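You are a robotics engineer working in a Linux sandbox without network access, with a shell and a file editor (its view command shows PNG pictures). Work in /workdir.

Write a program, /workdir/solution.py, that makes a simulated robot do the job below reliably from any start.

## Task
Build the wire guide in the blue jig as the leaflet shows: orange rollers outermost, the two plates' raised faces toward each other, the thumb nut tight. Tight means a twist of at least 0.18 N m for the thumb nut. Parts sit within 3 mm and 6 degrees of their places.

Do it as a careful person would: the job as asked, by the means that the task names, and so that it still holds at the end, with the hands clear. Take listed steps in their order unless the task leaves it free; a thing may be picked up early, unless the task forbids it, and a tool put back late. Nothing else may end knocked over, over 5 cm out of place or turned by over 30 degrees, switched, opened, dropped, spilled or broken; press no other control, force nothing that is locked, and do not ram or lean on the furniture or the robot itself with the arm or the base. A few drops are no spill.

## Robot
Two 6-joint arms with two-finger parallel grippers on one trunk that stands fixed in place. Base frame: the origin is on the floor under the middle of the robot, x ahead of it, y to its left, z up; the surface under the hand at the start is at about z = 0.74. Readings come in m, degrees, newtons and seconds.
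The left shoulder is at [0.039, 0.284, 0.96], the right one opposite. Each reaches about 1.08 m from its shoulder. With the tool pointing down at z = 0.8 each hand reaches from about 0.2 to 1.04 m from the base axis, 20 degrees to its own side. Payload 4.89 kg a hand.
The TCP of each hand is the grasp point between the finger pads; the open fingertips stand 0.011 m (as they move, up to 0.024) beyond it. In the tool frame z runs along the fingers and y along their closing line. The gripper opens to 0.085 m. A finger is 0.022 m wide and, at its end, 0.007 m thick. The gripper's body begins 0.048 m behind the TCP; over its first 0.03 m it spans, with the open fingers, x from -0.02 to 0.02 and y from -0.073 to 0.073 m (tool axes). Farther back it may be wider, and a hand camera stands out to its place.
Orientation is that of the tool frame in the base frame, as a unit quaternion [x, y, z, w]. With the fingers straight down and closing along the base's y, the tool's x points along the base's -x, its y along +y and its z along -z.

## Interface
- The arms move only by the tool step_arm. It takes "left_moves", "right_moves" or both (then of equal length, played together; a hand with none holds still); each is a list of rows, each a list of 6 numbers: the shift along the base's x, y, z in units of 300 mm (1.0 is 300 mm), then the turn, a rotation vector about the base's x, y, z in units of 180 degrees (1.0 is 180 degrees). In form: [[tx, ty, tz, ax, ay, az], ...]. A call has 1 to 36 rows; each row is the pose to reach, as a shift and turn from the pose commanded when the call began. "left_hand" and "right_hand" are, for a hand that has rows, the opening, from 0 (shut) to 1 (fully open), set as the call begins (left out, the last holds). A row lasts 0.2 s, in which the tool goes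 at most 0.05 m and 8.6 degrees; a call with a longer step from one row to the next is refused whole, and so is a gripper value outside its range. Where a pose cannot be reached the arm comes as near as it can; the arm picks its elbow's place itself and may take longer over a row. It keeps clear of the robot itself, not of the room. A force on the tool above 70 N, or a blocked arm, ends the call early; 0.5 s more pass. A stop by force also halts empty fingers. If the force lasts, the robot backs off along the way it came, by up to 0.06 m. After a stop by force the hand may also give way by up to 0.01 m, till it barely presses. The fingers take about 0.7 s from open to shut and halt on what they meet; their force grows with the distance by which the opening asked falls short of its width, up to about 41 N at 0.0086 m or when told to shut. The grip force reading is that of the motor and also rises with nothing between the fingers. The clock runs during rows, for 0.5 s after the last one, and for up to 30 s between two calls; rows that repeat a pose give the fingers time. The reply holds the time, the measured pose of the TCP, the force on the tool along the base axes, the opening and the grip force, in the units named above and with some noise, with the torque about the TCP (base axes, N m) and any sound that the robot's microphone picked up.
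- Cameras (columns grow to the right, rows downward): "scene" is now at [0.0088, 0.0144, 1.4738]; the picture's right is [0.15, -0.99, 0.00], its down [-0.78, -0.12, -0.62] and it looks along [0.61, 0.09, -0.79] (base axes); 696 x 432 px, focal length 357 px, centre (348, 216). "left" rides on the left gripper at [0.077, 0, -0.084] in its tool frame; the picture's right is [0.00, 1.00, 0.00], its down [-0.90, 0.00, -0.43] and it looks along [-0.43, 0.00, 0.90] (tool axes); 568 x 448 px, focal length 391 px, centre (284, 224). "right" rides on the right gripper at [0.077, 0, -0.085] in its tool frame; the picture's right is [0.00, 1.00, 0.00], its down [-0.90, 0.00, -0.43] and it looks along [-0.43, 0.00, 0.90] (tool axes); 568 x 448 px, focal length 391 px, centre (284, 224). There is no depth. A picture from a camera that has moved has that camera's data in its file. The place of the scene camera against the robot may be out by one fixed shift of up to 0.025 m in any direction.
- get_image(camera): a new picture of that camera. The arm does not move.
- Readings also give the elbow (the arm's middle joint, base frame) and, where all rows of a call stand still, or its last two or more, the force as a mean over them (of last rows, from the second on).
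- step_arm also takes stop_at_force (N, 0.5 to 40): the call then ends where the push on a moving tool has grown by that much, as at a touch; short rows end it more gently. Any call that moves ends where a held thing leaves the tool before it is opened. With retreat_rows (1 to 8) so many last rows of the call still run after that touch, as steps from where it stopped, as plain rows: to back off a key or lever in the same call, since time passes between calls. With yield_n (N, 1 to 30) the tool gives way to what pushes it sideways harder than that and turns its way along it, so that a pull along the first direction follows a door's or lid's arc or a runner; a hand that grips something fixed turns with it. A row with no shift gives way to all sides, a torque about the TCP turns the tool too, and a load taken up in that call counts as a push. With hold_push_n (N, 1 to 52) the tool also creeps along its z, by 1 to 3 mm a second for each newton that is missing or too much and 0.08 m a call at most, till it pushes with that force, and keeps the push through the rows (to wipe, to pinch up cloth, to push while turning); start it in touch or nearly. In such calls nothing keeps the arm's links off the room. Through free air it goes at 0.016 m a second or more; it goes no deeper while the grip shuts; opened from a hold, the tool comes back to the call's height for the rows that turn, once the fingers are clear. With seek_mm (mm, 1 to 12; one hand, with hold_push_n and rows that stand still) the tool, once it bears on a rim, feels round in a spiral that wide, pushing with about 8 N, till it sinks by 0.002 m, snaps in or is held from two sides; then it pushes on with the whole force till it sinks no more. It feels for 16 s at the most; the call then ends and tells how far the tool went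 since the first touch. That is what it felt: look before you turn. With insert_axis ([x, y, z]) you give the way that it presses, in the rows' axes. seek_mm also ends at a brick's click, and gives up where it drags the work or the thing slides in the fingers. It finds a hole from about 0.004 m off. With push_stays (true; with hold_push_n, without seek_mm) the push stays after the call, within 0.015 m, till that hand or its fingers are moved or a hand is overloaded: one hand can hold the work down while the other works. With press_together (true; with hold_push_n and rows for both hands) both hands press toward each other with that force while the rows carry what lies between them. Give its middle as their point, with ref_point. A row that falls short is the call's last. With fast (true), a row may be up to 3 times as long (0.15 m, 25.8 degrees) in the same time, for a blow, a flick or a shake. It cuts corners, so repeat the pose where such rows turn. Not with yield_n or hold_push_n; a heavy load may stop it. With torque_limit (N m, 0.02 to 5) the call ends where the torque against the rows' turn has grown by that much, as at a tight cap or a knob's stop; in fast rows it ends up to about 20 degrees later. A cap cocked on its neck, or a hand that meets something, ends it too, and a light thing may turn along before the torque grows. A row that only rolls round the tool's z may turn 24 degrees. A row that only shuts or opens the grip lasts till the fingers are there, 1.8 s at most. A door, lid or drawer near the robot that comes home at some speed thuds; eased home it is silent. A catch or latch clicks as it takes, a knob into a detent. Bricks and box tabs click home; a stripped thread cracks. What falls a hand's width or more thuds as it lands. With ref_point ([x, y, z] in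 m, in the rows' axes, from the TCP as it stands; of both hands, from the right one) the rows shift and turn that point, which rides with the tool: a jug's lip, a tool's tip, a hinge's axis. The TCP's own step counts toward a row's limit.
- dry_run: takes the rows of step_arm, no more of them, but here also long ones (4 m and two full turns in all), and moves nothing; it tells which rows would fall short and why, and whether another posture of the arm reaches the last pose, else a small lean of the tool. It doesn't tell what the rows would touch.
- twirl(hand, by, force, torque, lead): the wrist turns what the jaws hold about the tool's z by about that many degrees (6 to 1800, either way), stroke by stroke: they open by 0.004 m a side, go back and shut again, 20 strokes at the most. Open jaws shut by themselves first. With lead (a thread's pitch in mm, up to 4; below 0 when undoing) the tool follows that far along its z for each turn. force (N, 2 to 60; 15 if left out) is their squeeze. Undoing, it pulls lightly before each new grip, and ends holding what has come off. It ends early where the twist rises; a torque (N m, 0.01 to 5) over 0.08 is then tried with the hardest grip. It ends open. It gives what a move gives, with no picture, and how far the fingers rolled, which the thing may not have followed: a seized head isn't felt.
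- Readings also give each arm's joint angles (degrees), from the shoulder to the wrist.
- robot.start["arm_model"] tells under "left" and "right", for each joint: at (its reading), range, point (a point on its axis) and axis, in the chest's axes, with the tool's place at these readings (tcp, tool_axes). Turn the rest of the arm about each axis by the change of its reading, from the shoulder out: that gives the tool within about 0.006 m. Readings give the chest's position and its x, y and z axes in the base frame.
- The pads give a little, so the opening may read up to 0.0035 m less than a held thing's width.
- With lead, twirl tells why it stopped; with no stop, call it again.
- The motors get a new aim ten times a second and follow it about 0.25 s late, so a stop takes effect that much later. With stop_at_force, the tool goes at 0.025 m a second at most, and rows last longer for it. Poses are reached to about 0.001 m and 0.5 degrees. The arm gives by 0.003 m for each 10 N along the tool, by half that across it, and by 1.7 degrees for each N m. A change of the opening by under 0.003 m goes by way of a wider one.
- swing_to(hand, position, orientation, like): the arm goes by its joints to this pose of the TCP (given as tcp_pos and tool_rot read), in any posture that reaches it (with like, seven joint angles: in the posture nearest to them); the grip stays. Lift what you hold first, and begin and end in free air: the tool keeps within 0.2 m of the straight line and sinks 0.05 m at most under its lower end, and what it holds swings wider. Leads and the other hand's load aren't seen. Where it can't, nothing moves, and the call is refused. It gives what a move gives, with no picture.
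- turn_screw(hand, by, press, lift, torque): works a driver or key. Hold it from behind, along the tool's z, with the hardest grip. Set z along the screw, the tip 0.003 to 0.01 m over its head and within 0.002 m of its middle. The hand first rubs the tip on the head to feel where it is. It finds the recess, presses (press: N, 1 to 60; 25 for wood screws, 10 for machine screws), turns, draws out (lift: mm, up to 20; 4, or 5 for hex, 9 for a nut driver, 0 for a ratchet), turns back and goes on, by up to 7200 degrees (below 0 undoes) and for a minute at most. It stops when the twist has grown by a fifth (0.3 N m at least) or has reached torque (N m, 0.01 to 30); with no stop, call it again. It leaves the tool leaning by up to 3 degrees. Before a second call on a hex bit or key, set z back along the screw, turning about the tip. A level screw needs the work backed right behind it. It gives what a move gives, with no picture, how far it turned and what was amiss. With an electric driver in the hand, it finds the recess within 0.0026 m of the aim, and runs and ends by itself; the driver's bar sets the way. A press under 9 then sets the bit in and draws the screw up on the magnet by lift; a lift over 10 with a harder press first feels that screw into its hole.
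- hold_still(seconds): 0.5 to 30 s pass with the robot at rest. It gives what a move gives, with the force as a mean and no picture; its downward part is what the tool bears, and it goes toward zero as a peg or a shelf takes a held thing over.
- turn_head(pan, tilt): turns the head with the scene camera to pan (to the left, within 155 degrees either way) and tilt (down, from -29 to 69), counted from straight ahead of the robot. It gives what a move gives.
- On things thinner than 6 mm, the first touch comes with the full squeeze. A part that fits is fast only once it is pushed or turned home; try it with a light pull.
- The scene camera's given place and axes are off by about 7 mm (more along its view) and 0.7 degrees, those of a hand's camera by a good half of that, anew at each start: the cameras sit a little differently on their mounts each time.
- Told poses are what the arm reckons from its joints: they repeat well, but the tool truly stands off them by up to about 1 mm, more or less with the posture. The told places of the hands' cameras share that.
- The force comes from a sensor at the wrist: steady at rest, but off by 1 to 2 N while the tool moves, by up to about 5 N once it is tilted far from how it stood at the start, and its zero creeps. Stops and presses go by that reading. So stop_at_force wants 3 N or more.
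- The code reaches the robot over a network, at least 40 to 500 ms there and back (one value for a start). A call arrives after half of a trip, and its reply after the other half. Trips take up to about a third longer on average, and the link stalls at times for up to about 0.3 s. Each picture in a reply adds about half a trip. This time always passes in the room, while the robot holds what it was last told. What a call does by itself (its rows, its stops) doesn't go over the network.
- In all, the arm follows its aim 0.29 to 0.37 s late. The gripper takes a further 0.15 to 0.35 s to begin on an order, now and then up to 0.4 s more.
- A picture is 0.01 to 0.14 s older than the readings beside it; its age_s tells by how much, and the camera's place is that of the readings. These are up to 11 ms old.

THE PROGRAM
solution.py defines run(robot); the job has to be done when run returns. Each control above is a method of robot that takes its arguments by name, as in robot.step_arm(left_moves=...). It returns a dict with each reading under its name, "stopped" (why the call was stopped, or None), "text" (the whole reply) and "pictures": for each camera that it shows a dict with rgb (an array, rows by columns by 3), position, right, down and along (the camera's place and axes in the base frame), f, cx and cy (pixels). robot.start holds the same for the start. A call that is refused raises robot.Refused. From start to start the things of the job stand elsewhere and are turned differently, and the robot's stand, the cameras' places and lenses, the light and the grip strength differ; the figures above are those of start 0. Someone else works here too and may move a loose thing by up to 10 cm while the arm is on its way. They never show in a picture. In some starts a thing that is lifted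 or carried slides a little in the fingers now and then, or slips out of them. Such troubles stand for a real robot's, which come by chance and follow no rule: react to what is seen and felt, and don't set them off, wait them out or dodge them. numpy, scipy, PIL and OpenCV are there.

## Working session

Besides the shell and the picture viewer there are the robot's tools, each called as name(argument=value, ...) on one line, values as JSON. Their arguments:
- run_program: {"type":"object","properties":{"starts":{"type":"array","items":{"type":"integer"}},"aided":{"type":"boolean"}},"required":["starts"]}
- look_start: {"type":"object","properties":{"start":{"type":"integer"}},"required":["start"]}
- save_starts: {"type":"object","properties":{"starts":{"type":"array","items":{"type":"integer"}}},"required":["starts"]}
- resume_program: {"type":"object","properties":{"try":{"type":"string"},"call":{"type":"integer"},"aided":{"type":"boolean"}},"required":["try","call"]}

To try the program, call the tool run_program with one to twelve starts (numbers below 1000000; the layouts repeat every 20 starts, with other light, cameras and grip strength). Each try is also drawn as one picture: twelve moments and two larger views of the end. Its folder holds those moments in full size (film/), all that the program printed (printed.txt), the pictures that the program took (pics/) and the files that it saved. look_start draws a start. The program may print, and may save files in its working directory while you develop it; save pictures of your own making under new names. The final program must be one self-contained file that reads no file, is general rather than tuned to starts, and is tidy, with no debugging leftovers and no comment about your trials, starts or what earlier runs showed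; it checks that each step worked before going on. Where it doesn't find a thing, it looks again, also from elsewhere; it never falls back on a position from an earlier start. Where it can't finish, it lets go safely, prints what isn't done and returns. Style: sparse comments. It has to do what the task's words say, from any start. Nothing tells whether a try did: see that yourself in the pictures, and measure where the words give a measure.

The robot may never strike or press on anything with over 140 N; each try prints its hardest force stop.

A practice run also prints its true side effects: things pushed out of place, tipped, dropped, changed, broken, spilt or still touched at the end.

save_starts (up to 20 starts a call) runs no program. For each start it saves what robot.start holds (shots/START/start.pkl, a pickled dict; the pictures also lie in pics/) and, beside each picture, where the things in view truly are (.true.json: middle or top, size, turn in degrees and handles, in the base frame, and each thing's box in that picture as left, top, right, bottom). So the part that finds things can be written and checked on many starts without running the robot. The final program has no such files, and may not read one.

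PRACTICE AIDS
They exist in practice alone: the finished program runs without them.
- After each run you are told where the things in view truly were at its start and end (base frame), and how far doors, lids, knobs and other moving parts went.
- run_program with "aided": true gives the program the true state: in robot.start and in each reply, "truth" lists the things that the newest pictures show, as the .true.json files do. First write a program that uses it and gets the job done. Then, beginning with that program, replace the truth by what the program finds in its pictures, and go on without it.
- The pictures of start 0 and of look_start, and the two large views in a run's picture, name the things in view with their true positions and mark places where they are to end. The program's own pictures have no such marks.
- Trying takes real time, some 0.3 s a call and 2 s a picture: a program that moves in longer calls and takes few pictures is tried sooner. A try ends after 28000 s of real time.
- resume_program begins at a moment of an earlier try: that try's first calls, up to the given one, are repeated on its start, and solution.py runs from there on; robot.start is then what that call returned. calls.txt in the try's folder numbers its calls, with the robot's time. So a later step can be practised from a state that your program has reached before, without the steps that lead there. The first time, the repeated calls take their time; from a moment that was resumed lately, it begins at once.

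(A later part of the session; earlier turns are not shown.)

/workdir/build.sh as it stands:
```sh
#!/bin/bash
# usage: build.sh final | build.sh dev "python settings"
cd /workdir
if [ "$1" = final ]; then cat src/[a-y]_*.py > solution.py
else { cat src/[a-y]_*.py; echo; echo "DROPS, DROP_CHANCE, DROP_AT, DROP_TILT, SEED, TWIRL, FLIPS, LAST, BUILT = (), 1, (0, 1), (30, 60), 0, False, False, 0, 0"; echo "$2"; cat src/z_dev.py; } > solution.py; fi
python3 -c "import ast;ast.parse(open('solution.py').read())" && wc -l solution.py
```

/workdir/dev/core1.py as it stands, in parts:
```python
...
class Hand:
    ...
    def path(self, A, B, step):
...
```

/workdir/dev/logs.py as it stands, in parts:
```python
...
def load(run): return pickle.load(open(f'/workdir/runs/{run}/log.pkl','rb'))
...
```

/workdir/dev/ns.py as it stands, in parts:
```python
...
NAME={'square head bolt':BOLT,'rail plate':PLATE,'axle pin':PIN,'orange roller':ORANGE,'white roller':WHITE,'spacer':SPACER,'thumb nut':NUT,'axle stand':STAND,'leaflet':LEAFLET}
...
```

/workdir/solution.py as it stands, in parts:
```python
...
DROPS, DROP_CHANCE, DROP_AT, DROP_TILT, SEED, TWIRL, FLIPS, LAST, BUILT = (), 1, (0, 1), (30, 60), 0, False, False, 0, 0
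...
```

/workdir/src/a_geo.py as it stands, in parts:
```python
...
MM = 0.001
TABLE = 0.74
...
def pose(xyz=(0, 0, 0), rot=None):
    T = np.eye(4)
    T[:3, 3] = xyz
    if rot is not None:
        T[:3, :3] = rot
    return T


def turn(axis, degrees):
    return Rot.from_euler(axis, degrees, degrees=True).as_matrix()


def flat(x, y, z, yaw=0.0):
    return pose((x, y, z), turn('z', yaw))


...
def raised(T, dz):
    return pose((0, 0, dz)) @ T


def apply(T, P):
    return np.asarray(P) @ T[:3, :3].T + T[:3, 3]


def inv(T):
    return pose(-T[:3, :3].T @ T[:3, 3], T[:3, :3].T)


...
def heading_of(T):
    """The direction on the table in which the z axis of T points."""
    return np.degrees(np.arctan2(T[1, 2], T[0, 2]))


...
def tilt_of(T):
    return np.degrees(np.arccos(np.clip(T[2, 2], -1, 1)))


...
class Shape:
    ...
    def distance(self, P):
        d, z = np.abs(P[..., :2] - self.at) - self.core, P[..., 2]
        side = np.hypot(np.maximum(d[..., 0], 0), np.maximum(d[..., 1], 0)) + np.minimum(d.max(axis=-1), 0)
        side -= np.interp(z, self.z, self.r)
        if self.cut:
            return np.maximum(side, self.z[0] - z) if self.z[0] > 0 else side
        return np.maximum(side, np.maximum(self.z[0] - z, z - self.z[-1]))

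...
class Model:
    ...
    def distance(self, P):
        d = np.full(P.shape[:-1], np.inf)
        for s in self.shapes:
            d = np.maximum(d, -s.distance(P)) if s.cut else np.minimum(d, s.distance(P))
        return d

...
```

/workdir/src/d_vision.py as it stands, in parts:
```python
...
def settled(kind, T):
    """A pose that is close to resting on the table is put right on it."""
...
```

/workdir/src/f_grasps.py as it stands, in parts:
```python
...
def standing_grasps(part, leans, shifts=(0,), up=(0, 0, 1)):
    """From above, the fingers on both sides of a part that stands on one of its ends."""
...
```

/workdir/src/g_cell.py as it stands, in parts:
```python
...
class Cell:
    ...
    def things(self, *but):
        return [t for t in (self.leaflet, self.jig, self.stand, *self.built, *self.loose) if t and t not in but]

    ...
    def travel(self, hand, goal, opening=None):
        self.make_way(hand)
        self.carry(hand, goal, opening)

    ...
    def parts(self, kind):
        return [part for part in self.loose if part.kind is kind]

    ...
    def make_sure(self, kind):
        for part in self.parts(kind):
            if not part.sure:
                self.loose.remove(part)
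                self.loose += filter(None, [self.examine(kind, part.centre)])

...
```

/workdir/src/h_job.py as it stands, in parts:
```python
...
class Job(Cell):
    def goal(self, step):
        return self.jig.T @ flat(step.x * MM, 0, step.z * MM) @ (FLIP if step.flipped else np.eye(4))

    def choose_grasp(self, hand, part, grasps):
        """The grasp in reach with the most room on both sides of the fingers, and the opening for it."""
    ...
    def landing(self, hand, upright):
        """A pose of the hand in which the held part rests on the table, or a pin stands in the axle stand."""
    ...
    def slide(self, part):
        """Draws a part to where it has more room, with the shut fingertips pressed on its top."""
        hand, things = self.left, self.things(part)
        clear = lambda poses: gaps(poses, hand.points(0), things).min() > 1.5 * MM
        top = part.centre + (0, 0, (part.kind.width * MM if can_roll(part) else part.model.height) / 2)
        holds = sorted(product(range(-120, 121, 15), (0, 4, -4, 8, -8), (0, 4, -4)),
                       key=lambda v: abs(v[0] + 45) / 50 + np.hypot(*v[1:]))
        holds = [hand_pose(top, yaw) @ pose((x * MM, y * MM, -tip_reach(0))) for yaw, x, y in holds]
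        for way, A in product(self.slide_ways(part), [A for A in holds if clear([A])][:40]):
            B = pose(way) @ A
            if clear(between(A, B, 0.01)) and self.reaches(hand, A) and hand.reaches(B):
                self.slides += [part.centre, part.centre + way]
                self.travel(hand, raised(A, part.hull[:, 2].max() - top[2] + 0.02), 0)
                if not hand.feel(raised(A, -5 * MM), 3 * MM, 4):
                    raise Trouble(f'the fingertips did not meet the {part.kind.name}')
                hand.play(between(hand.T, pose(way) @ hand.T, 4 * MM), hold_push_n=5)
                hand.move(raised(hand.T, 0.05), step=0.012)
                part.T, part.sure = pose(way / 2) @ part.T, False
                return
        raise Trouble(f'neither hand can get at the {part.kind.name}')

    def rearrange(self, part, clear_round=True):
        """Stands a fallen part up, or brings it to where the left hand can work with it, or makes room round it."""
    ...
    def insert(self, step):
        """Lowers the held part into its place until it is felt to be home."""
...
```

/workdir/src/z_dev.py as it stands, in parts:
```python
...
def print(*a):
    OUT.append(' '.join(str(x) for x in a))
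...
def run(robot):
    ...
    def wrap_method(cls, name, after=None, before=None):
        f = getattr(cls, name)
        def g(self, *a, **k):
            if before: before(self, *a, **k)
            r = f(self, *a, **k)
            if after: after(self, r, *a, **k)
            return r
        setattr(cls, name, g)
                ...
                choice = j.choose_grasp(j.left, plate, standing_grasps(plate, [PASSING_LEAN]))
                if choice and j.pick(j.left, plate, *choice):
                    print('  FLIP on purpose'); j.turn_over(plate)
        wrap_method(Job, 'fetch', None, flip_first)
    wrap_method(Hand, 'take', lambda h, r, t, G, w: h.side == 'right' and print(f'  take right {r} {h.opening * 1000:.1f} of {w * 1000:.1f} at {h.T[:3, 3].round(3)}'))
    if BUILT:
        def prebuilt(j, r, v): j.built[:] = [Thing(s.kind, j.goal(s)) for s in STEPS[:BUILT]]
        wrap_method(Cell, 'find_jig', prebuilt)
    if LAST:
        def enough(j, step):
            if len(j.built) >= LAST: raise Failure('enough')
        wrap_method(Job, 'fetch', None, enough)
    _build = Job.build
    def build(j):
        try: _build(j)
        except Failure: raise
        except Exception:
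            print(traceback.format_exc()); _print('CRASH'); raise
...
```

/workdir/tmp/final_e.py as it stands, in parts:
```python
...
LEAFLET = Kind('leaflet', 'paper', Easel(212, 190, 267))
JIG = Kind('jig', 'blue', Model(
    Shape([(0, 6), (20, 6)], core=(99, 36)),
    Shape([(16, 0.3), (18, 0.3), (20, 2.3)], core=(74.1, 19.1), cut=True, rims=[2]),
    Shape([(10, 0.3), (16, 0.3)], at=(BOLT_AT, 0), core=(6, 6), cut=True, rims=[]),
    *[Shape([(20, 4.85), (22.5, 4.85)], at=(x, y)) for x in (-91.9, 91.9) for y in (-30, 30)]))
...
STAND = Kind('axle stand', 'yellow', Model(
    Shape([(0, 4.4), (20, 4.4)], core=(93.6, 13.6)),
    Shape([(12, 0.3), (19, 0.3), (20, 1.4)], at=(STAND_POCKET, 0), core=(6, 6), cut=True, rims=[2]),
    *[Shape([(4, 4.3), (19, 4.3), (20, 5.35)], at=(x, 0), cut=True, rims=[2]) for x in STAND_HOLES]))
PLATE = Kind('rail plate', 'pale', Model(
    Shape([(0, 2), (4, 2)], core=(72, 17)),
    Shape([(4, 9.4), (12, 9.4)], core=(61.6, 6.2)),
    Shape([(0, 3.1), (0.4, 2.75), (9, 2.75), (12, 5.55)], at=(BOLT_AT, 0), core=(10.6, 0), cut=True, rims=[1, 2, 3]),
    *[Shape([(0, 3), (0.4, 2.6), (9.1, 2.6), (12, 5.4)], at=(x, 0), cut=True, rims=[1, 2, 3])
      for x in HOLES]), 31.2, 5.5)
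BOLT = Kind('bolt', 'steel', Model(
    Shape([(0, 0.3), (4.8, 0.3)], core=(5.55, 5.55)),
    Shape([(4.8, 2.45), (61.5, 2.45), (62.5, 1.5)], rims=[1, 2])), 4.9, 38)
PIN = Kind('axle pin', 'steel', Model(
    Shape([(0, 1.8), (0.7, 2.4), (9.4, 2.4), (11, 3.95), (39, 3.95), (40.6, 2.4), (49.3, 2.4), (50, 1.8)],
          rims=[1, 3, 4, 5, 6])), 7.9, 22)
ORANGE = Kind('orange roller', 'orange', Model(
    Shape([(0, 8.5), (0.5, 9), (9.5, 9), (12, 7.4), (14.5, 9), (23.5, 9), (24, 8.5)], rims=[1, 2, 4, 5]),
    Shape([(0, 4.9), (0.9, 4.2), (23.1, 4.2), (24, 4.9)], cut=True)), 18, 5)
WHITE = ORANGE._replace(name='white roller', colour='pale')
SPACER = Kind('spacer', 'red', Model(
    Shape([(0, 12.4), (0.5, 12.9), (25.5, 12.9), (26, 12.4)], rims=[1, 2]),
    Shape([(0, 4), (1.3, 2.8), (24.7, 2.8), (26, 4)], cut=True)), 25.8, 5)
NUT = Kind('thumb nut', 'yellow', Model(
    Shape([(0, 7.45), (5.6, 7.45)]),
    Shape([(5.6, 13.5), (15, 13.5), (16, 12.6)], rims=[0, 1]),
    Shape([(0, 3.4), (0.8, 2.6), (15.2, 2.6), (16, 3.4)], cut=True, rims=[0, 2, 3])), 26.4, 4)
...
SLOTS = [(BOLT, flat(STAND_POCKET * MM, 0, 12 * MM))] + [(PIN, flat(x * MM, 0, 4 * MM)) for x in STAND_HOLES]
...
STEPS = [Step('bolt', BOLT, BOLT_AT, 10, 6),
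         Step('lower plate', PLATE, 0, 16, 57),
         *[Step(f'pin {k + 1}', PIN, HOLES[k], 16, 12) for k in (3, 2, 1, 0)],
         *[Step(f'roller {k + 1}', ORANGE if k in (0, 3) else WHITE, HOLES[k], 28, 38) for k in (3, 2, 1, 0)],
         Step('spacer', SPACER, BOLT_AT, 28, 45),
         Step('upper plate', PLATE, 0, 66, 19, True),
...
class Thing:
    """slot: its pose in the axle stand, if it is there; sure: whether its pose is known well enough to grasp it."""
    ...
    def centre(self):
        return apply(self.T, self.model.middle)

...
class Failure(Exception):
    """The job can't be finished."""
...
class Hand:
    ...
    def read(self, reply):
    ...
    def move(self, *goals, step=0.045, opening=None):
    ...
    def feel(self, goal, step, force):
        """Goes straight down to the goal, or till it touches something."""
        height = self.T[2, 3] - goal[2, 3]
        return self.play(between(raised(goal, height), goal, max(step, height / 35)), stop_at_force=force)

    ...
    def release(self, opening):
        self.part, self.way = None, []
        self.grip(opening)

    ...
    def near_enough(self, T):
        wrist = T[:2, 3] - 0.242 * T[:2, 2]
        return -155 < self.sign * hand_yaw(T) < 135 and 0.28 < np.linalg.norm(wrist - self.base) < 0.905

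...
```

```bash
cd /workdir && sed -i 's/hand.play(between(hand.T, pose(way) @ hand.T, 4 \* MM), hold_push_n=5)/hand.play([hand.T] * 3 + between(hand.T, pose(way) @ hand.T, 4 * MM), hold_push_n=5)/' src/h_job.py && grep -n 'hold_push_n=5' src/h_job.py && ls shots | head -30 | tr '\n' ' ' && python3 - <<'EOF'
import json,glob
f=sorted(glob.glob('/workdir/shots/0/pics/*.true.json'))[0]; print(f); print(open(f).read()[:900])
EOF
cat dev/t_stress.py | head -30
```

```text
161:                hand.play([hand.T] * 3 + between(hand.T, pose(way) @ hand.T, 4 * MM), hold_push_n=5)
0 1 10 11 12 13 14 15 16 17 18 19 2 2002 2008 2017 3 3001 4 5 5000 5001 5002 5003 5004 5005 5006 5007 5008 5009 /workdir/shots/0/pics/000_left.true.json
{"time_s": 0.0, "things": [{"name": "square head bolt", "centre": [0.741, -0.061, 0.783], "size": [0.012, 0.012, 0.063], "yaw": -82.0, "tilt": 0, "foot_top_z": [0.752, 0.815], "box": [0, 185, 8, 199]}, {"name": "rail plate", "centre": [0.48, 0.072, 0.746], "size": [0.148, 0.038, 0.012], "yaw": -39.0, "tilt": 0, "foot_top_z": [0.74, 0.752]}, {"name": "rail plate", "centre": [0.68, 0.378, 0.746], "size": [0.148, 0.038, 0.012], "yaw": -86.0, "tilt": 180, "foot_top_z": [0.74, 0.752], "box": [429, 90, 568, 149]}, {"name": "axle pin", "centre": [0.746, -0.101, 0.769], "size": [0.008, 0.008, 0.05], "yaw": -82.0, "tilt": 0, "foot_top_z": [0.744, 0.794]}, {"name": "orange roller", "centre": [0.631, -0.194, 0.752], "size": [0.018, 0.017, 0.024], "yaw": 94.0, "tilt": 0, "foot_top_z": [0.74, 0.764]}, {"name": "white roller", "centre": [0.611, 0.244, 0.752], "size": [0.018, 0.017, 0.024], "yaw": 40.0
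import sys; sys.path.insert(0,'/workdir/dev')
from replay import *
from scipy.optimize import linear_sum_assignment
rng=np.random.default_rng(1)
u8=lambda x: np.clip(x,0,255).astype(np.uint8)
F=dict(plain=lambda x:x, warm=lambda x:u8(x*np.array([1.2,1,0.75])), cold=lambda x:u8(x*np.array([0.78,1,1.15])), green=lambda x:u8(x*np.array([0.85,1.1,0.85])),
 dark=lambda x:u8(x*0.55+rng.normal(0,2,x.shape)), bright=lambda x:u8(x*1.5), blur=lambda x:cv2.GaussianBlur(x,(0,0),1.0), grain=lambda x:u8(x+rng.normal(0,5,x.shape)))
runs=sys.argv[1:][int(os.environ['PART'])::2]
for run in runs:
    ref=None; out=[]
    for name,f in F.items():
        r=Replay(run); r.filter=f
        try: r.survey(False)
        except Exception as e: out.append(f'{name}: EXC {e}'); continue
        now=[(t.kind.name,t.centre,t.sure) for t in r.things()]
        if ref is None: ref=now; out.append(f'n={len(now)} unsure={sum(not t[2] for t in now[3:])} fing={np.median(r.seen[0].soft[r.seen[0].fingers>0],axis=0).round()}'); continue
        bad=[]
        for n,c,s in ref:
            d=min([np.linalg.norm(c-c2) for n2,c2,_ in now if n2==n],default=9)
            if d>(0.02 if n=='leaflet' else 0.008): bad.append(f'{n} {d*1000:.0f}')
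        out.append(f'{name}: '+(', '.join(bad) if bad else 'ok')+f' u{sum(not t[2] for t in now[3:])}')
    print(run,' | '.join(out),flush=True)
```

```bash
cd /workdir && cat > dev/t_tight.py <<'EOF'
# planning only: parts lying close to the jig / stand; can a grasp or a chain of slides free them?
import sys; sys.path.insert(0,'/workdir/dev')
from ns import *
import json, types, pickle
JIGS={0:(.66,.13),2:(.71,.18),3:(.61,.23),5:(.61,.08),7:(.61,.23),8:(.71,.23),9:(.76,.23),11:(.61,.18),12:(.61,.13),14:(.71,.18),17:(.76,.08),18:(.76,.18)}
class Done(Exception): pass
def world(n, built):
    st=pickle.load(open(f'shots/{n}/start.pkl','rb')); j=Job(types.SimpleNamespace(start=st)); T={}
    for f in glob.glob(f'shots/{n}/pics/*.true.json'):
        for t in json.load(open(f))['things']: T[(t['name'],tuple(t['centre']))]=t
    j.jig=Thing(JIG,flat(*JIGS[n],TABLE,-90)); j.table=ConvexHull([(.25,-.5),(1.1,-.5),(1.1,.75),(.25,.75)]).equations
    for t in T.values():
        k=NAME.get(t['name'])
        if k is STAND: j.stand=Thing(STAND,flat(*t['centre'][:2],TABLE,t['yaw']))
        elif k is LEAFLET: j.leaflet=Thing(LEAFLET,flat(*t['centre'][:2],TABLE,t['yaw'])@pose((0,-0.095,0)))
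        elif k in (ORANGE,WHITE,SPACER,NUT): j.loose.append(Thing(k,flat(*t['centre'][:2],TABLE)))
    if not j.stand: return None
    j.built=[Thing(s.kind,j.goal(s)) for s in STEPS[:built]]
    j.loose+=[Thing(k,j.stand.T@s,s) for k,s in SLOTS[max(built,1):]]
    j.reaches=lambda h,T: h.near_enough(T); j.left.reaches=j.left.near_enough; j.travel=lambda *a: None
    def pick(h,p,g,o): raise Done(f'grasp {p.kind.name}')
    j.pick=pick; h=j.left; h.feel=lambda *a:'touch'; h.play=lambda *a,**k:None; h.move=lambda *a,**k:None
    return j
rng=np.random.default_rng(int(os.environ['PART'])+int(os.environ.get('SEED',0))); t_end=time.time()+float(sys.argv[1])
while time.time()<t_end:
    n=rng.choice(list(JIGS)); kind=[PIN,PIN,BOLT,ORANGE,SPACER,NUT][rng.integers(6)]
    j=world(n,{PIN:3,BOLT:0,ORANGE:6,SPACER:10,NUT:12}[kind])
    if not j: continue
    j.loose=[t for t in j.loose if t.kind is not kind or kind is PIN]
    for _ in range(20000):
        c=(j.jig.centre if rng.random()<.5 else j.stand.centre)+rng.uniform(-.13,.13,3)*(1,1,0); c[2]=TABLE
        R=turn('z',rng.uniform(0,360))@turn('y',90 if kind is not NUT or rng.random()<.3 else rng.choice([0,180]))
        p=Thing(kind,settled(kind,pose(c-R@kind.model.middle,R)))
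        P=np.vstack([p.hull,apply(p.T,kind.model.body)]); d=sorted(t.model.distance(apply(inv(t.T),P)).min() for t in j.things())
        if 0<d[0]<0.006 and (d[1]<0.02 or rng.random()<.03) and (not j.leaflet or j.leaflet.model.distance(apply(inv(j.leaflet.T),P)).min()>0.02): break
    j.loose.append(p); log=[]; t0=time.time(); c0=p.centre; T0=p.T
    try:
        for k in range(6):
            before=p.centre; j.rearrange(p); w=(p.centre-before)*2; p.sure=True
            log.append(f'slide {np.degrees(np.arccos(min(1,abs(w@p.T[:3,2])/0.04))):.0f}')
    except Done as e: log.append(str(e))
    except Trouble as e: log.append('TROUBLE '+str(e))
    print(n,kind.name,c0.round(3),round(heading_of(T0)),round(tilt_of(T0)),f'gaps {d[0]*1e3:.0f} {d[1]*1e3:.0f}',log,f'{time.time()-t0:.0f}s',flush=True)
EOF
python3 - <<'EOF'
p='/workdir/src/z_dev.py'; s=open(p).read()
s=s.replace("""    if LAST:
""","""    if globals().get('SLIDE_TEST'):
        def slide_all(j, step):
            for kind in (PLATE, ORANGE, NUT):
                j.make_sure(kind); t = min(j.parts(kind), key=lambda t: t.centre[0]); j.slide(t); j.make_sure(kind)
            for kind in (BOLT, SPACER):
                j.make_sure(kind); t = j.parts(kind)[0]; h = j.left
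                j.pick(h, t, *j.choose_grasp(h, t, standing_grasps(t, [26])))
                P = j.landing(h, False); j.travel(h, raised(P, 0.014)); h.feel(raised(P, -5 * MM), 2 * MM, 4)
                h.release(h.width + 10 * MM); h.move(raised(h.T, 0.05), step=0.012); t.sure = False
                j.make_sure(kind); j.slide(j.parts(kind)[0]); j.make_sure(kind)
            raise Failure('slides done')
        wrap_method(Job, 'fetch', None, slide_all)
    if LAST:
""")
open(p,'w').write(s)
EOF
./build.sh dev "SLIDE_TEST=1; SLIDES=9"; export OMP_NUM_THREADS=1 OPENBLAS_NUM_THREADS=1
(PART=0 nohup python3 dev/t_tight.py 480 > tmp/tight0.txt 2>&1 &) ; (PART=1 nohup python3 dev/t_tight.py 480 > tmp/tight1.txt 2>&1 &); sleep 45; cat tmp/tight?.txt
```

```text
1614 solution.py
17 orange roller [ 0.762 -0.048  0.749] 54 90 gaps 2 9 ['grasp orange roller'] 12s
18 axle pin [0.707 0.005 0.744] -88 90 gaps 5 7 ['grasp axle pin'] 12s
18 bolt [0.84  0.167 0.744] -143 93 gaps 6 12 ['grasp bolt'] 6s
8 orange roller [0.746 0.112 0.749] 29 90 gaps 2 10 ['grasp orange roller'] 12s
8 axle pin [0.715 0.057 0.744] -85 90 gaps 2 14 ['grasp axle pin'] 9s
11 spacer [0.536 0.096 0.753] 27 90 gaps 0 15 ['grasp spacer'] 0s
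9 axle pin [0.847 0.235 0.744] -171 90 gaps 2 20 ['grasp axle pin'] 10s
```

run_program(starts=[3,11], aided=true)

```text
start 3: the program ran to its end; ended at 339 s after 194 calls; force stops 0; side effects: none; picture: runs/039_start3/film.png
truly, at the start (base frame, m): square head bolt middle [0.696, 0.086, 0.783], turned -85.0 degrees; rail plate middle [0.455, 0.172, 0.746], turned 169.0 degrees; rail plate middle [0.536, 0.449, 0.746], turned -83.0 degrees; axle pin middle [0.699, 0.046, 0.769], turned -85.0 degrees; orange roller middle [0.501, -0.057, 0.752], turned -175.0 degrees; axle pin middle [0.702, 0.006, 0.769], turned -85.0 degrees; white roller middle [0.809, -0.13, 0.752], turned 68.0 degrees; axle pin middle [0.706, -0.034, 0.769], turned -85.0 degrees; white roller middle [0.482, -0.007, 0.752], turned 41.0 degrees; axle pin middle [0.709, -0.074, 0.769], turned -85.0 degrees; orange roller middle [0.585, 0.052, 0.752], turned 5.0 degrees; spacer middle [0.586, -0.116, 0.753], turned 110.0 degrees; thumb nut middle [0.693, 0.156, 0.748], turned -17.0 degrees; axle stand middle [0.702, 0.006, 0.75], turned -85.0 degrees; leaflet middle [0.859, 0.127, 0.873], turned -88.0 degrees
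truly, at the end (base frame, m): square head bolt middle [0.45, 0.259, 0.744], turned 48.0 degrees; rail plate middle [0.432, 0.148, 0.746], turned 169.0 degrees; rail plate middle [0.536, 0.449, 0.746], turned -83.0 degrees; axle pin middle [0.699, 0.046, 0.769], turned -85.0 degrees; orange roller middle [0.54, -0.057, 0.752], turned -175.0 degrees; axle pin middle [0.702, 0.006, 0.769], turned -85.0 degrees; white roller middle [0.809, -0.13, 0.752], turned 68.0 degrees; axle pin middle [0.706, -0.034, 0.769], turned -85.0 degrees; white roller middle [0.482, -0.007, 0.752], turned 41.0 degrees; axle pin middle [0.709, -0.074, 0.769], turned -85.0 degrees; orange roller middle [0.585, 0.052, 0.752], turned 5.0 degrees; spacer middle [0.566, -0.149, 0.752], turned -56.0 degrees; thumb nut middle [0.703, 0.188, 0.748], turned -17.0 degrees
Stopped: slides done. Not done: bolt, lower plate, pin 4, pin 3, pin 2, pin 1, roller 4, roller 3, roller 2, roller 1, spacer, upper plate, thumb nut, tightening.

start 11: the program ran to its end; ended at 335 s after 193 calls; force stops 0; side effects: none; picture: runs/039_start11/film.png
truly, at the start (base frame, m): square head bolt middle [0.615, 0.029, 0.783], turned -77.0 degrees; rail plate middle [0.52, 0.35, 0.746], turned -128.0 degrees; rail plate middle [0.667, 0.371, 0.746], turned -64.0 degrees; axle pin middle [0.624, -0.01, 0.769], turned -77.0 degrees; orange roller middle [0.675, 0.175, 0.752], turned -61.0 degrees; white roller middle [0.517, 0.083, 0.752], turned -155.0 degrees; white roller middle [0.502, -0.055, 0.752], turned -110.0 degrees; axle pin middle [0.65, -0.127, 0.769], turned -77.0 degrees; orange roller middle [0.688, -0.196, 0.752], turned 103.0 degrees; spacer middle [0.722, -0.076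, 0.753], turned -99.0 degrees; thumb nut middle [0.641, -0.245, 0.748], turned -133.0 degrees; axle stand middle [0.633, -0.049, 0.75], turned -77.0 degrees; leaflet middle [0.877, 0.168, 0.873], turned -95.0 degrees
truly, at the end (base frame, m): square head bolt middle [0.419, 0.02, 0.744], turned 32.0 degrees; rail plate middle [0.525, 0.385, 0.746], turned -128.0 degrees; rail plate middle [0.667, 0.371, 0.746], turned -64.0 degrees; axle pin middle [0.624, -0.01, 0.769], turned -77.0 degrees; orange roller middle [0.715, 0.176, 0.752], turned -61.0 degrees; axle pin middle [0.633, -0.049, 0.769], turned -77.0 degrees; white roller middle [0.517, 0.083, 0.752], turned -155.0 degrees; axle pin middle [0.641, -0.088, 0.769], turned -77.0 degrees; white roller middle [0.502, -0.055, 0.752], turned -110.0 degrees; orange roller middle [0.688, -0.196, 0.752], turned 103.0 degrees; spacer middle [0.57, -0.146, 0.752], turned 119.0 degrees; thumb nut middle [0.63, -0.207, 0.748], turned -133.0 degrees
Stopped: slides done. Not done: bolt, lower plate, pin 4, pin 3, pin 2, pin 1, roller 4, roller 3, roller 2, roller 1, spacer, upper plate, thumb nut, tightening.
```

```bash
cd /workdir; cat runs/039_start*/out.txt | cut -c1-170; sort -k2,3 tmp/tight?.txt
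```

```text
  cal left #10 [0.6098 0.1804 0.74  ] 89.69 4
  survey #11 False [-80, -40, 0, 40, 80, 'rail plate? [0.521 0.349 0.746]', 'rail plate? [0.669 0.369 0.746]', 'orange roller', 'orange roller', 'spacer', 'thumb nut', 'w
  examine #15 rail plate [0.521 0.349 0.746] rail plate [0.52  0.351 0.746] tilt 0/0 err [-0.5  0.6  0. ]
  examine #19 rail plate [0.669 0.369 0.746] rail plate [0.667 0.371 0.746] tilt 180/180 err [0.  0.1 0. ]
  slide rail plate from [0.52  0.351 0.746]
      tcp [0.5198, 0.3499, 0.7964] rot [0.38, 0.925, -0.003, 0.004] F [0.3, 0.6, 0.4] open 0.0 None
      tcp [0.5196, 0.351, 0.7758] rot [0.384, 0.923, 0.0, -0.004] F [0.0, -0.2, 0.8] open 0.0 stopped in row 9 (left hand): the force on the tool changed by as much as wa
      tcp [0.5245, 0.3904, 0.7758] rot [0.385, 0.923, -0.001, -0.001] F [-0.2, -2.7, 5.7] open 0.0 None
      tcp [0.5237, 0.3907, 0.8242] rot [0.384, 0.923, 0.0, -0.004] F [0.3, -0.3, 0.0] open 0.0 None
  slide to [0.522 0.37  0.746]
  examine #23 rail plate [0.522 0.37  0.746] rail plate [0.525 0.385 0.746] tilt 0/0 err [-0.1 -0.2  0. ]
  slide orange roller from [0.676 0.174 0.752]
      tcp [0.6761, 0.174, 0.8085] rot [0.384, 0.923, 0.0, 0.001] F [0.1, 0.2, 0.0] open 0.0 None
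      tcp [0.6751, 0.1738, 0.7878] rot [0.383, 0.924, -0.002, -0.003] F [0.0, -0.2, 0.9] open 0.0 stopped in row 9 (left hand): the force on the tool changed by as much a
      tcp [0.7153, 0.1744, 0.7877] rot [0.383, 0.924, -0.002, -0.003] F [-1.6, -0.3, 4.1] open 0.0 None
      tcp [0.7151, 0.1742, 0.8359] rot [0.383, 0.924, -0.002, -0.003] F [0.4, -0.1, -0.1] open 0.0 None
  slide to [0.696 0.174 0.752]
  examine #27 orange roller [0.696 0.174 0.752] orange roller [0.715 0.176 0.752] tilt 180/0 err [0.4 0.  0. ]
  slide thumb nut from [ 0.641 -0.245  0.748]
      tcp [0.6409, -0.2447, 0.7997] rot [0.381, 0.925, -0.001, -0.002] F [0.0, 0.1, 0.3] open 0.0 None
      tcp [0.6421, -0.2455, 0.7796] rot [0.385, 0.923, 0.0, 0.002] F [-0.5, 0.3, 1.4] open 0.0 stopped in row 9 (left hand): the force on the tool changed by as much as w
      tcp [0.6322, -0.2079, 0.7797] rot [0.385, 0.923, -0.001, 0.004] F [0.7, -2.5, 5.7] open 0.0 None
      tcp [0.6312, -0.2066, 0.8274] rot [0.385, 0.923, 0.001, 0.003] F [-0.3, 0.0, 0.5] open 0.0 None
  slide to [ 0.636 -0.226  0.748]
  examine #31 thumb nut [ 0.636 -0.226  0.748] thumb nut [ 0.63  -0.206  0.748] tilt 0/0 err [0.4 0.5 0. ]
  place #32 True bolt [0.615 0.03  0.784] tilt 0/0 err [0.5 0.9 0.7]
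  pick left True yaw -78 lean 26 slack 14 width 4.3
  examine #36 bolt [0.419 0.02  0.755] bolt [0.418 0.019 0.744] tilt 93/94 err [-0.8  0.4  0.4]
  slide bolt from [0.418 0.019 0.744]
      tcp [0.4188, 0.0194, 0.7959] rot [0.383, 0.924, -0.001, 0.0] F [0.2, 0.1, 0.4] open 0.0 None
      tcp [0.4182, 0.019, 0.7705] rot [0.382, 0.924, -0.001, 0.0] F [0.5, -0.2, 0.7] open 0.0 stopped in row 11 (left hand): the force on the tool changed by as much as w
      tcp [0.3831, -0.0015, 0.7664] rot [0.382, 0.924, 0.001, 0.0] F [0.2, -0.2, 0.4] open 0.0 None
      tcp [0.383, -0.0011, 0.817] rot [0.382, 0.924, 0.001, 0.0] F [0.0, -0.2, -0.2] open 0.0 None
  slide to [0.401 0.009 0.744]
  examine #40 bolt [0.401 0.009 0.744] bolt [0.418 0.02  0.744] tilt 93/94 err [-1.  -0.2  0.3]
  place #41 True spacer [ 0.722 -0.075  0.753] tilt 0/0 err [-0.2  1.4 -0.1]
  pick left True yaw -51 lean 26 slack 14 width 25.7
  examine #45 spacer [ 0.541 -0.16   0.754] spacer [ 0.542 -0.161  0.753] tilt 90/90 err [-0.3 -0.2  0.9]
  slide spacer from [ 0.542 -0.161  0.753]
      tcp [0.5413, -0.1617, 0.8099] rot [0.381, 0.925, -0.002, 0.003] F [0.1, 0.0, 0.3] open 0.0 None
      tcp [0.5422, -0.1608, 0.7884] rot [0.385, 0.923, 0.002, 0.001] F [-0.4, -0.2, 0.8] open 0.0 stopped in row 9 (left hand): the force on the tool changed by as much a
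      tcp [0.5761, -0.1413, 0.7886] rot [0.385, 0.923, 0.001, 0.0] F [-2.3, -1.3, 5.9] open 0.0 None
      tcp [0.5763, -0.1406, 0.8366] rot [0.385, 0.923, 0.002, 0.001] F [-0.2, -0.5, -0.3] open 0.0 None
  slide to [ 0.559 -0.151  0.753]
  examine #49 spacer [ 0.559 -0.151  0.753] spacer [ 0.571 -0.146  0.753] tilt 90/90 err [ 0.6 -0.1  0.9]
Stopped: slides done. Not done: bolt, lower plate, pin 4, pin 3, pin 2, pin 1, roller 4, roller 3, roller 2, roller 1, spacer, upper plate, thumb nut, tightening.
  cal left #10 [0.6101 0.23   0.74  ] 89.68 4
  survey #11 False [-80, -40, 0, 40, 80, 'rail plate? [0.455 0.171 0.746]', 'rail plate? [0.537 0.449 0.746]', 'orange roller', 'orange roller', 'spacer', 'thumb nut', 'w
  examine #15 rail plate [0.455 0.171 0.746] rail plate [0.455 0.172 0.746] tilt 0/0 err [-0.1  0.1  0. ]
  examine #19 rail plate [0.537 0.449 0.746] rail plate [0.536 0.45  0.746] tilt 180/180 err [0.  0.8 0. ]
  slide rail plate from [0.455 0.172 0.746]
      tcp [0.4549, 0.1728, 0.7953] rot [0.383, 0.924, 0.004, -0.002] F [0.0, 0.5, 0.1] open 0.0 None
      tcp [0.4547, 0.1719, 0.7759] rot [0.382, 0.924, -0.003, -0.002] F [0.4, -0.7, 1.0] open 0.0 stopped in row 9 (left hand): the force on the tool changed by as much a
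      tcp [0.4264, 0.1438, 0.7759] rot [0.382, 0.924, -0.002, -0.001] F [1.8, 1.6, 3.4] open 0.0 None
      tcp [0.4257, 0.1438, 0.8245] rot [0.382, 0.924, -0.003, -0.002] F [0.0, -0.1, 0.3] open 0.0 None
  slide to [0.441 0.158 0.746]
  examine #23 rail plate [0.441 0.158 0.746] rail plate [0.432 0.148 0.746] tilt 0/0 err [0.1 0.1 0. ]
  slide orange roller from [ 0.5   -0.058  0.752]
      tcp [0.5002, -0.0579, 0.8075] rot [0.381, 0.925, -0.001, -0.002] F [-0.4, 0.3, 0.1] open 0.0 None
      tcp [0.5006, -0.0579, 0.7877] rot [0.384, 0.923, -0.001, 0.003] F [0.2, -0.3, 1.5] open 0.0 stopped in row 9 (left hand): the force on the tool changed by as much a
      tcp [0.5395, -0.0582, 0.7877] rot [0.385, 0.923, -0.002, 0.001] F [-2.2, -0.3, 5.1] open 0.0 None
      tcp [0.54, -0.0574, 0.8357] rot [0.385, 0.923, -0.001, 0.002] F [0.3, -0.3, 0.1] open 0.0 None
  slide to [ 0.52  -0.058  0.752]
  examine #27 orange roller [ 0.52  -0.058  0.752] orange roller [ 0.54  -0.057  0.752] tilt 0/0 err [-0.3  0.   0. ]
  slide thumb nut from [0.694 0.155 0.748]
      tcp [0.6933, 0.1545, 0.8001] rot [0.383, 0.924, 0.001, -0.002] F [0.0, 0.0, 0.6] open 0.0 None
      tcp [0.6946, 0.1547, 0.7796] rot [0.383, 0.924, 0.0, -0.002] F [-0.3, 0.2, 1.9] open 0.0 stopped in row 9 (left hand): the force on the tool changed by as much as w
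      tcp [0.7043, 0.193, 0.7797] rot [0.383, 0.924, 0.001, 0.002] F [-1.3, -2.3, 5.0] open 0.0 None
      tcp [0.7039, 0.1936, 0.8274] rot [0.383, 0.924, 0.003, 0.002] F [0.2, -0.1, -0.1] open 0.0 None
  slide to [0.699 0.174 0.748]
  examine #31 thumb nut [0.699 0.174 0.748] thumb nut [0.703 0.188 0.748] tilt 0/0 err [0.5 0.4 0. ]
  place #32 True bolt [0.696 0.086 0.784] tilt 0/0 err [0.3 0.2 0.7]
  pick left True yaw -86 lean 26 slack 14 width 4.3
    dry left 7 [0.7  0.09 0.84] -86 [0.42 0.24 0.76] -142 "left hand would fall short: row 7 (row 7: the arm would meet the robot's body; short by 0.035 m and 0.0 degrees
  examine #36 bolt [0.451 0.26  0.757] bolt [0.45  0.259 0.744] tilt 93/94 err [-0.  -0.1  0.3]
  slide bolt from [0.45  0.259 0.744]
      tcp [0.4501, 0.2594, 0.796] rot [0.384, 0.924, 0.001, 0.002] F [-0.3, -0.3, 1.1] open 0.0 None
      tcp [0.4496, 0.2581, 0.7705] rot [0.383, 0.924, -0.002, -0.002] F [-0.1, -0.1, 1.3] open 0.0 stopped in row 11 (left hand): the force on the tool changed by as much
      tcp [0.4229, 0.2289, 0.7671] rot [0.383, 0.924, -0.001, -0.001] F [-0.3, 0.3, 0.4] open 0.0 None
      tcp [0.4228, 0.2293, 0.817] rot [0.383, 0.924, -0.001, 0.0] F [-0.5, 0.0, 0.4] open 0.0 None
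  slide to [0.437 0.244 0.744]
  examine #40 bolt [0.437 0.244 0.744] bolt [0.45  0.259 0.745] tilt 93/94 err [-0.4  0.2  0.6]
  place #41 True spacer [ 0.587 -0.115  0.753] tilt 0/0 err [0.8 0.6 0.3]
  pick left True yaw -45 lean 26 slack 14 width 25.6
  examine #45 spacer [ 0.6   -0.13   0.754] spacer [ 0.599 -0.127  0.753] tilt 90/90 err [1.  0.8 0.9]
  slide spacer from [ 0.599 -0.127  0.753]
      tcp [0.5985, -0.1276, 0.8099] rot [0.384, 0.924, 0.0, 0.001] F [-0.6, -0.2, 1.2] open 0.0 None
      tcp [0.5998, -0.1264, 0.7884] rot [0.383, 0.924, 0.0, 0.001] F [-0.4, 0.1, 0.7] open 0.0 stopped in row 9 (left hand): the force on the tool changed by as much as w
      tcp [0.5659, -0.1492, 0.7883] rot [0.383, 0.924, 0.001, 0.001] F [1.2, 0.7, 3.8] open 0.0 None
      tcp [0.5661, -0.149, 0.837] rot [0.383, 0.924, 0.0, 0.001] F [-0.4, -0.2, 0.1] open 0.0 None
  slide to [ 0.582 -0.138  0.753]
  examine #49 spacer [ 0.582 -0.138  0.753] spacer [ 0.567 -0.149  0.753] tilt 90/90 err [0.6 0.2 0.9]
Stopped: slides done. Not done: bolt, lower plate, pin 4, pin 3, pin 2, pin 1, roller 4, roller 3, roller 2, roller 1, spacer, upper plate, thumb nut, tightening.
0 axle pin [ 0.791 -0.205  0.744] -100 90 gaps 2 19 ['grasp axle pin'] 2s
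0 axle pin [ 0.799 -0.199  0.744] 67 90 gaps 5 8 ['grasp axle pin'] 2s
0 axle pin [0.738 0.151 0.744] 161 90 gaps 2 12 ['grasp axle pin'] 13s
0 axle pin [0.782 0.113 0.744] 104 90 gaps 4 22 ['grasp axle pin'] 0s
11 axle pin [0.539 0.087 0.744] 48 90 gaps 1 11 ['grasp axle pin'] 9s
12 axle pin [ 0.682 -0.165  0.744] 38 90 gaps 1 20 ['grasp axle pin'] 22s
12 axle pin [0.592 0.006 0.744] 143 90 gaps 3 14 ['grasp axle pin'] 11s
14 axle pin [0.781 0.09  0.744] -172 90 gaps 4 16 ['grasp axle pin'] 0s
14 axle pin [0.792 0.09  0.744] -159 90 gaps 5 11 ['grasp axle pin'] 0s
17 axle pin [0.842 0.027 0.744] 154 90 gaps 3 17 ['grasp axle pin'] 0s
18 axle pin [ 0.662 -0.193  0.744] 70 90 gaps 1 17 ['grasp axle pin'] 7s
18 axle pin [0.695 0.071 0.744] 3 90 gaps 2 15 ['grasp axle pin'] 16s
18 axle pin [0.707 0.005 0.744] -88 90 gaps 5 7 ['grasp axle pin'] 12s
18 axle pin [0.828 0.129 0.744] -58 90 gaps 0 11 ['grasp axle pin'] 15s
2 axle pin [ 0.734 -0.009  0.744] 175 90 gaps 0 14 ['grasp axle pin'] 0s
2 axle pin [ 0.82  -0.148  0.744] -6 90 gaps 4 14 ['grasp axle pin'] 0s
2 axle pin [ 0.887 -0.15   0.744] 137 90 gaps 5 85 ['grasp axle pin'] 1s
2 axle pin [0.636 0.174 0.744] -41 90 gaps 5 12 ['grasp axle pin'] 10s
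2 axle pin [0.647 0.212 0.744] 37 90 gaps 0 18 ['grasp axle pin'] 0s
3 axle pin [ 0.731 -0.047  0.744] -86 90 gaps 2 18 ['grasp axle pin'] 9s
3 axle pin [0.652 0.097 0.744] 121 90 gaps 6 11 ['grasp axle pin'] 11s
5 axle pin [ 0.517 -0.139  0.744] 132 90 gaps 4 75 ['grasp axle pin'] 6s
5 axle pin [ 0.642 -0.082  0.744] 17 90 gaps 5 19 ['grasp axle pin'] 14s
5 axle pin [0.552 0.204 0.744] -20 90 gaps 5 9 ['grasp axle pin'] 12s
7 axle pin [ 0.626 -0.035  0.744] -43 90 gaps 4 17 ['grasp axle pin'] 12s
7 axle pin [ 0.642 -0.027  0.744] 76 90 gaps 2 12 ['grasp axle pin'] 11s
8 axle pin [ 0.729 -0.07   0.744] 163 90 gaps 4 20 ['grasp axle pin'] 0s
8 axle pin [ 0.749 -0.116  0.744] 78 90 gaps 1 19 ['grasp axle pin'] 8s
8 axle pin [ 0.816 -0.084  0.744] -149 90 gaps 0 13 ['grasp axle pin'] 5s
8 axle pin [0.702 0.102 0.744] -26 90 gaps 5 10 ['grasp axle pin'] 10s
8 axle pin [0.715 0.057 0.744] -85 90 gaps 2 14 ['grasp axle pin'] 9s
8 axle pin [0.759 0.126 0.744] -133 90 gaps 3 16 ['grasp axle pin'] 16s
8 axle pin [0.765 0.124 0.744] -148 90 gaps 6 16 ['grasp axle pin'] 23s
8 axle pin [0.783 0.228 0.744] -122 90 gaps 2 16 ['grasp axle pin'] 0s
9 axle pin [ 0.799 -0.116  0.744] 43 90 gaps 4 24 ['grasp axle pin'] 0s
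9 axle pin [ 0.813 -0.145  0.744] 75 90 gaps 1 17 ['grasp axle pin'] 5s
9 axle pin [0.666 0.118 0.744] 174 90 gaps 2 10 ['grasp axle pin'] 18s
9 axle pin [0.828 0.263 0.744] -25 90 gaps 3 3 ['grasp axle pin'] 12s
9 axle pin [0.847 0.235 0.744] -171 90 gaps 2 20 ['grasp axle pin'] 10s
9 axle pin [0.856 0.231 0.744] -40 90 gaps 3 15 ['grasp axle pin'] 9s
11 bolt [ 0.687 -0.127  0.744] 57 93 gaps 4 17 ['grasp bolt'] 15s
14 bolt [ 0.766 -0.059  0.744] -65 93 gaps 2 19 ['grasp bolt'] 14s
5 bolt [ 0.595 -0.293  0.744] 169 93 gaps 1 18 ['grasp bolt'] 7s
7 bolt [ 0.618 -0.069  0.744] -36 93 gaps 2 18 ['grasp bolt'] 9s
7 bolt [ 0.707 -0.075  0.744] 85 93 gaps 0 13 ['grasp bolt'] 24s
7 bolt [ 0.744 -0.098  0.744] -15 93 gaps 1 15 ['grasp bolt'] 9s
12 bolt [0.581 0.018 0.744] -14 93 gaps 4 17 ['grasp bolt'] 9s
7 bolt [0.613 0.097 0.744] -140 93 gaps 3 9 ['grasp bolt'] 0s
2 bolt [0.631 0.164 0.744] 170 93 gaps 2 5 ['grasp bolt'] 0s
2 bolt [0.642 0.088 0.744] -28 93 gaps 0 17 ['grasp bolt'] 8s
3 bolt [0.662 0.102 0.744] 103 93 gaps 1 3 ['grasp bolt'] 11s
18 bolt [0.671 0.182 0.744] -152 93 gaps 0 17 ['grasp bolt'] 6s
3 bolt [0.671 0.149 0.744] -102 93 gaps 5 12 ['grasp bolt'] 10s
2 bolt [0.684 0.057 0.744] -20 93 gaps 2 9 ['grasp bolt'] 16s
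0 bolt [0.75  0.111 0.744] -167 93 gaps 6 18 ['grasp bolt'] 8s
0 bolt [0.753 0.164 0.744] 135 93 gaps 3 28 ['grasp bolt'] 0s
14 bolt [0.826 0.126 0.744] 9 93 gaps 6 29 ['grasp bolt'] 7s
18 bolt [0.84  0.167 0.744] -143 93 gaps 6 12 ['grasp bolt'] 6s
0 orange roller [0.634 0.249 0.749] 25 90 gaps 1 2 ['grasp orange roller'] 9s
0 orange roller [0.637 0.25  0.749] 106 90 gaps 1 9 ['grasp orange roller'] 10s
11 orange roller [0.659 0.065 0.749] 25 90 gaps 5 23 ['grasp orange roller'] 15s
12 orange roller [0.553 0.11  0.749] -23 90 gaps 1 24 ['grasp orange roller'] 13s
12 orange roller [0.609 0.011 0.749] 7 90 gaps 4 6 ['slide 30', 'grasp orange roller'] 24s
17 orange roller [ 0.69  -0.208  0.749] -27 90 gaps 5 141 ['grasp orange roller'] 0s
17 orange roller [ 0.715 -0.038  0.749] -156 90 gaps 0 6 ['grasp orange roller'] 17s
17 orange roller [ 0.762 -0.048  0.749] 54 90 gaps 2 9 ['grasp orange roller'] 12s
17 orange roller [ 0.77  -0.044  0.749] -78 90 gaps 6 15 ['grasp orange roller'] 12s
3 orange roller [0.554 0.229 0.749] 133 90 gaps 0 23 ['grasp orange roller'] 12s
3 orange roller [0.582 0.107 0.749] -115 90 gaps 3 37 ['grasp orange roller'] 0s
3 orange roller [0.676 0.135 0.749] -17 90 gaps 2 10 ['grasp orange roller'] 16s
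3 orange roller [0.681 0.129 0.749] -126 90 gaps 3 12 ['grasp orange roller'] 0s
5 orange roller [ 0.572 -0.039  0.749] 27 90 gaps 1 35 ['grasp orange roller'] 11s
5 orange roller [ 0.609 -0.089  0.749] -44 90 gaps 4 49 ['grasp orange roller'] 0s
5 orange roller [0.552 0.167 0.749] 144 90 gaps 1 15 ['grasp orange roller'] 11s
7 orange roller [0.67  0.254 0.749] 162 90 gaps 4 27 ['grasp orange roller'] 17s
8 orange roller [0.746 0.112 0.749] 29 90 gaps 2 10 ['grasp orange roller'] 12s
9 orange roller [0.714 0.103 0.749] -62 90 gaps 5 10 ['grasp orange roller'] 23s
9 orange roller [0.817 0.3   0.749] -19 90 gaps 1 13 ['grasp orange roller'] 15s
11 spacer [0.536 0.096 0.753] 27 90 gaps 0 15 ['grasp spacer'] 0s
5 spacer [0.554 0.198 0.753] 131 90 gaps 0 9 ['grasp spacer'] 9s
0 spacer [0.591 0.223 0.753] -6 90 gaps 2 13 ['grasp spacer'] 10s
2 spacer [0.653 0.285 0.753] -18 90 gaps 3 34 ['grasp spacer'] 0s
3 spacer [0.653 0.092 0.753] 140 90 gaps 5 15 ['grasp spacer'] 0s
0 spacer [0.654 0.259 0.753] 146 90 gaps 6 19 ['grasp spacer'] 0s
7 spacer [0.656 0.115 0.753] -140 90 gaps 2 18 ['grasp spacer'] 14s
3 spacer [0.717 0.121 0.753] 37 90 gaps 3 17 ['grasp spacer'] 0s
8 spacer [0.738 0.104 0.753] -166 90 gaps 4 5 ['grasp spacer'] 15s
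8 spacer [0.778 0.12  0.753] -67 90 gaps 4 10 ['grasp spacer'] 24s
0 thumb nut [0.6   0.211 0.748] 0 0 gaps 4 12 ['grasp thumb nut'] 11s
0 thumb nut [0.602 0.221 0.748] 0 180 gaps 2 2 ['grasp thumb nut'] 23s
11 thumb nut [0.574 0.066 0.753] -80 90 gaps 0 19 ['grasp thumb nut'] 0s
14 thumb nut [0.585 0.29  0.748] 0 0 gaps 4 71 ['grasp thumb nut'] 8s
14 thumb nut [0.767 0.232 0.748] 0 0 gaps 2 25 ['grasp thumb nut'] 20s
17 thumb nut [ 0.701 -0.042  0.748] 0 0 gaps 4 13 ['grasp thumb nut'] 9s
17 thumb nut [ 0.761 -0.209  0.753] 98 90 gaps 0 17 ['grasp thumb nut'] 4s
17 thumb nut [ 0.763 -0.051  0.748] 0 180 gaps 2 13 ['grasp thumb nut'] 0s
18 thumb nut [0.711 0.009 0.748] 0 0 gaps 3 13 ['grasp thumb nut'] 9s
2 thumb nut [ 0.738 -0.221  0.748] 0 180 gaps 4 119 ['grasp thumb nut'] 0s
2 thumb nut [ 0.802 -0.096  0.748] 0 0 gaps 2 50 ['grasp thumb nut'] 3s
2 thumb nut [0.671 0.052 0.748] 0 180 gaps 1 9 ['grasp thumb nut'] 10s
2 thumb nut [0.787 0.007 0.748] 0 0 gaps 5 65 ['grasp thumb nut'] 7s
3 thumb nut [0.671 0.13  0.748] 0 0 gaps 5 16 ['grasp thumb nut'] 12s
5 thumb nut [ 0.666 -0.134  0.753] -32 90 gaps 3 20 ['grasp thumb nut'] 15s
7 thumb nut [ 0.722 -0.105  0.748] 0 0 gaps 2 10 ['grasp orange roller'] 14s
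7 thumb nut [0.643 0.109 0.748] 0 0 gaps 2 21 ['grasp thumb nut'] 12s
9 thumb nut [0.702 0.144 0.748] 0 0 gaps 2 13 ['grasp thumb nut'] 11s
9 thumb nut [0.833 0.248 0.748] -82 180 gaps 5 8 ['grasp thumb nut'] 1s
```

```bash
cd /workdir && cat tmp/tight?.txt | wc -l; ./build.sh final && awk 'length>120' solution.py | wc -l && python3 -m pyflakes solution.py 2>&1 | head; cp solution.py tmp/final_f.py; cp -r src tmp/src_040; diff tmp/final_e.py solution.py; python3 dev/ends.py 036
```

```text
107
1466 solution.py
0
python3.13: No module named pyflakes
2c2
< from collections import namedtuple
---
> from collections import Counter, namedtuple
59a60,64
> def heading_of(T):
>     """The direction on the table in which the z axis of T points."""
>     return np.degrees(np.arctan2(T[1, 2], T[0, 2]))
> 
> 
829a835,838
> def can_roll(part):
>     return part.kind is not PLATE and abs(part.T[2, 2]) < 0.7
> 
> 
873c882
<     heading, hull = np.degrees(np.arctan2(part.T[1, 2], part.T[0, 2])), part.hull
---
>     heading, hull = heading_of(part.T), part.hull
904c913
<         self.loose, self.built, self.bad_grasps, self.doubts = [], [], [], 0
---
>         self.loose, self.built, self.bad_grasps, self.slides, self.doubts = [], [], [], [], 0
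1242a1252,1262
>     def slide_ways(self, part):
>         """Shifts not yet tried that give the part room, best first; one that can roll goes best along its axis."""
>         options = []
>         for yaw in range(0, 360, 15):
>             way = turn('z', heading_of(part.T) + yaw) @ (0.04, 0, 0)
>             now, *rooms = [min(self.room(part.hull + s * way, part).min(), 0.03) for s in (0, 0.3, 0.6, 1)]
>             fresh = all(np.linalg.norm(part.centre + way - place) > 0.015 for place in self.slides)
>             if fresh and self.on_table(part.centre + way, 0.06) and min(rooms) > min(now, 0) - 2 * MM:
>                 options.append((sum(rooms) - 0.07 * can_roll(part) * abs(np.sin(np.radians(yaw))), way))
>         return [way for _, way in sorted(options, key=lambda option: -option[0])]
> 
1246,1255c1266,1278
<         ways = [turn('z', yaw) @ (0.04, 0, 0) for yaw in range(0, 360, 15)]
<         room = lambda way: sum(min(self.room(part.hull + s * way, part).min(), 0.03) for s in (0.3, 0.6, 1))
<         way = max(ways, key=lambda way: (self.on_table(part.centre + way, 0.06), room(way)))
<         top = part.centre + (0, 0, part.model.height / 2 + tip_reach(0))
<         for yaw in sorted(range(-120, 121, 15), key=lambda yaw: abs(yaw + 45)):
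<             A, B = hand_pose(top, yaw), hand_pose(top + way, yaw)
<             if gaps([A, B], hand.points(0), things).min() > 2 * MM and self.reaches(hand, A) and hand.reaches(B):
<                 self.travel(hand, raised(A, 0.02), 0)
<                 hand.feel(raised(A, -5 * MM), 3 * MM, 4)
<                 hand.play(between(hand.T, pose(way) @ hand.T, 4 * MM), hold_push_n=5)
---
>         clear = lambda poses: gaps(poses, hand.points(0), things).min() > 1.5 * MM
>         top = part.centre + (0, 0, (part.kind.width * MM if can_roll(part) else part.model.height) / 2)
>         holds = sorted(product(range(-120, 121, 15), (0, 4, -4, 8, -8), (0, 4, -4)),
>                        key=lambda v: abs(v[0] + 45) / 50 + np.hypot(*v[1:]))
>         holds = [hand_pose(top, yaw) @ pose((x * MM, y * MM, -tip_reach(0))) for yaw, x, y in holds]
>         for way, A in product(self.slide_ways(part), [A for A in holds if clear([A])][:40]):
>             B = pose(way) @ A
>             if clear(between(A, B, 0.01)) and self.reaches(hand, A) and hand.reaches(B):
>                 self.slides += [part.centre, part.centre + way]
>                 self.travel(hand, raised(A, part.hull[:, 2].max() - top[2] + 0.02), 0)
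>                 if not hand.feel(raised(A, -5 * MM), 3 * MM, 4):
>                     raise Trouble(f'the fingertips did not meet the {part.kind.name}')
>                 hand.play([hand.T] * 3 + between(hand.T, pose(way) @ hand.T, 4 * MM), hold_push_n=5)
1257c1280
<                 part.T, part.sure = pose(way) @ part.T, False
---
>                 part.T, part.sure = pose(way / 2) @ part.T, False
1363c1386
<         self.bad_grasps, self.doubts = [], 0
---
>         self.bad_grasps, self.slides, self.doubts = [], [], 0
1404,1405c1427,1429
<         troubles, known = 0, False
<         for _ in range(120):
---
>         tries, troubles, known = Counter(), 0, False
>         while tries[len(self.built)] < 25:
>             tries[len(self.built)] += 1
```

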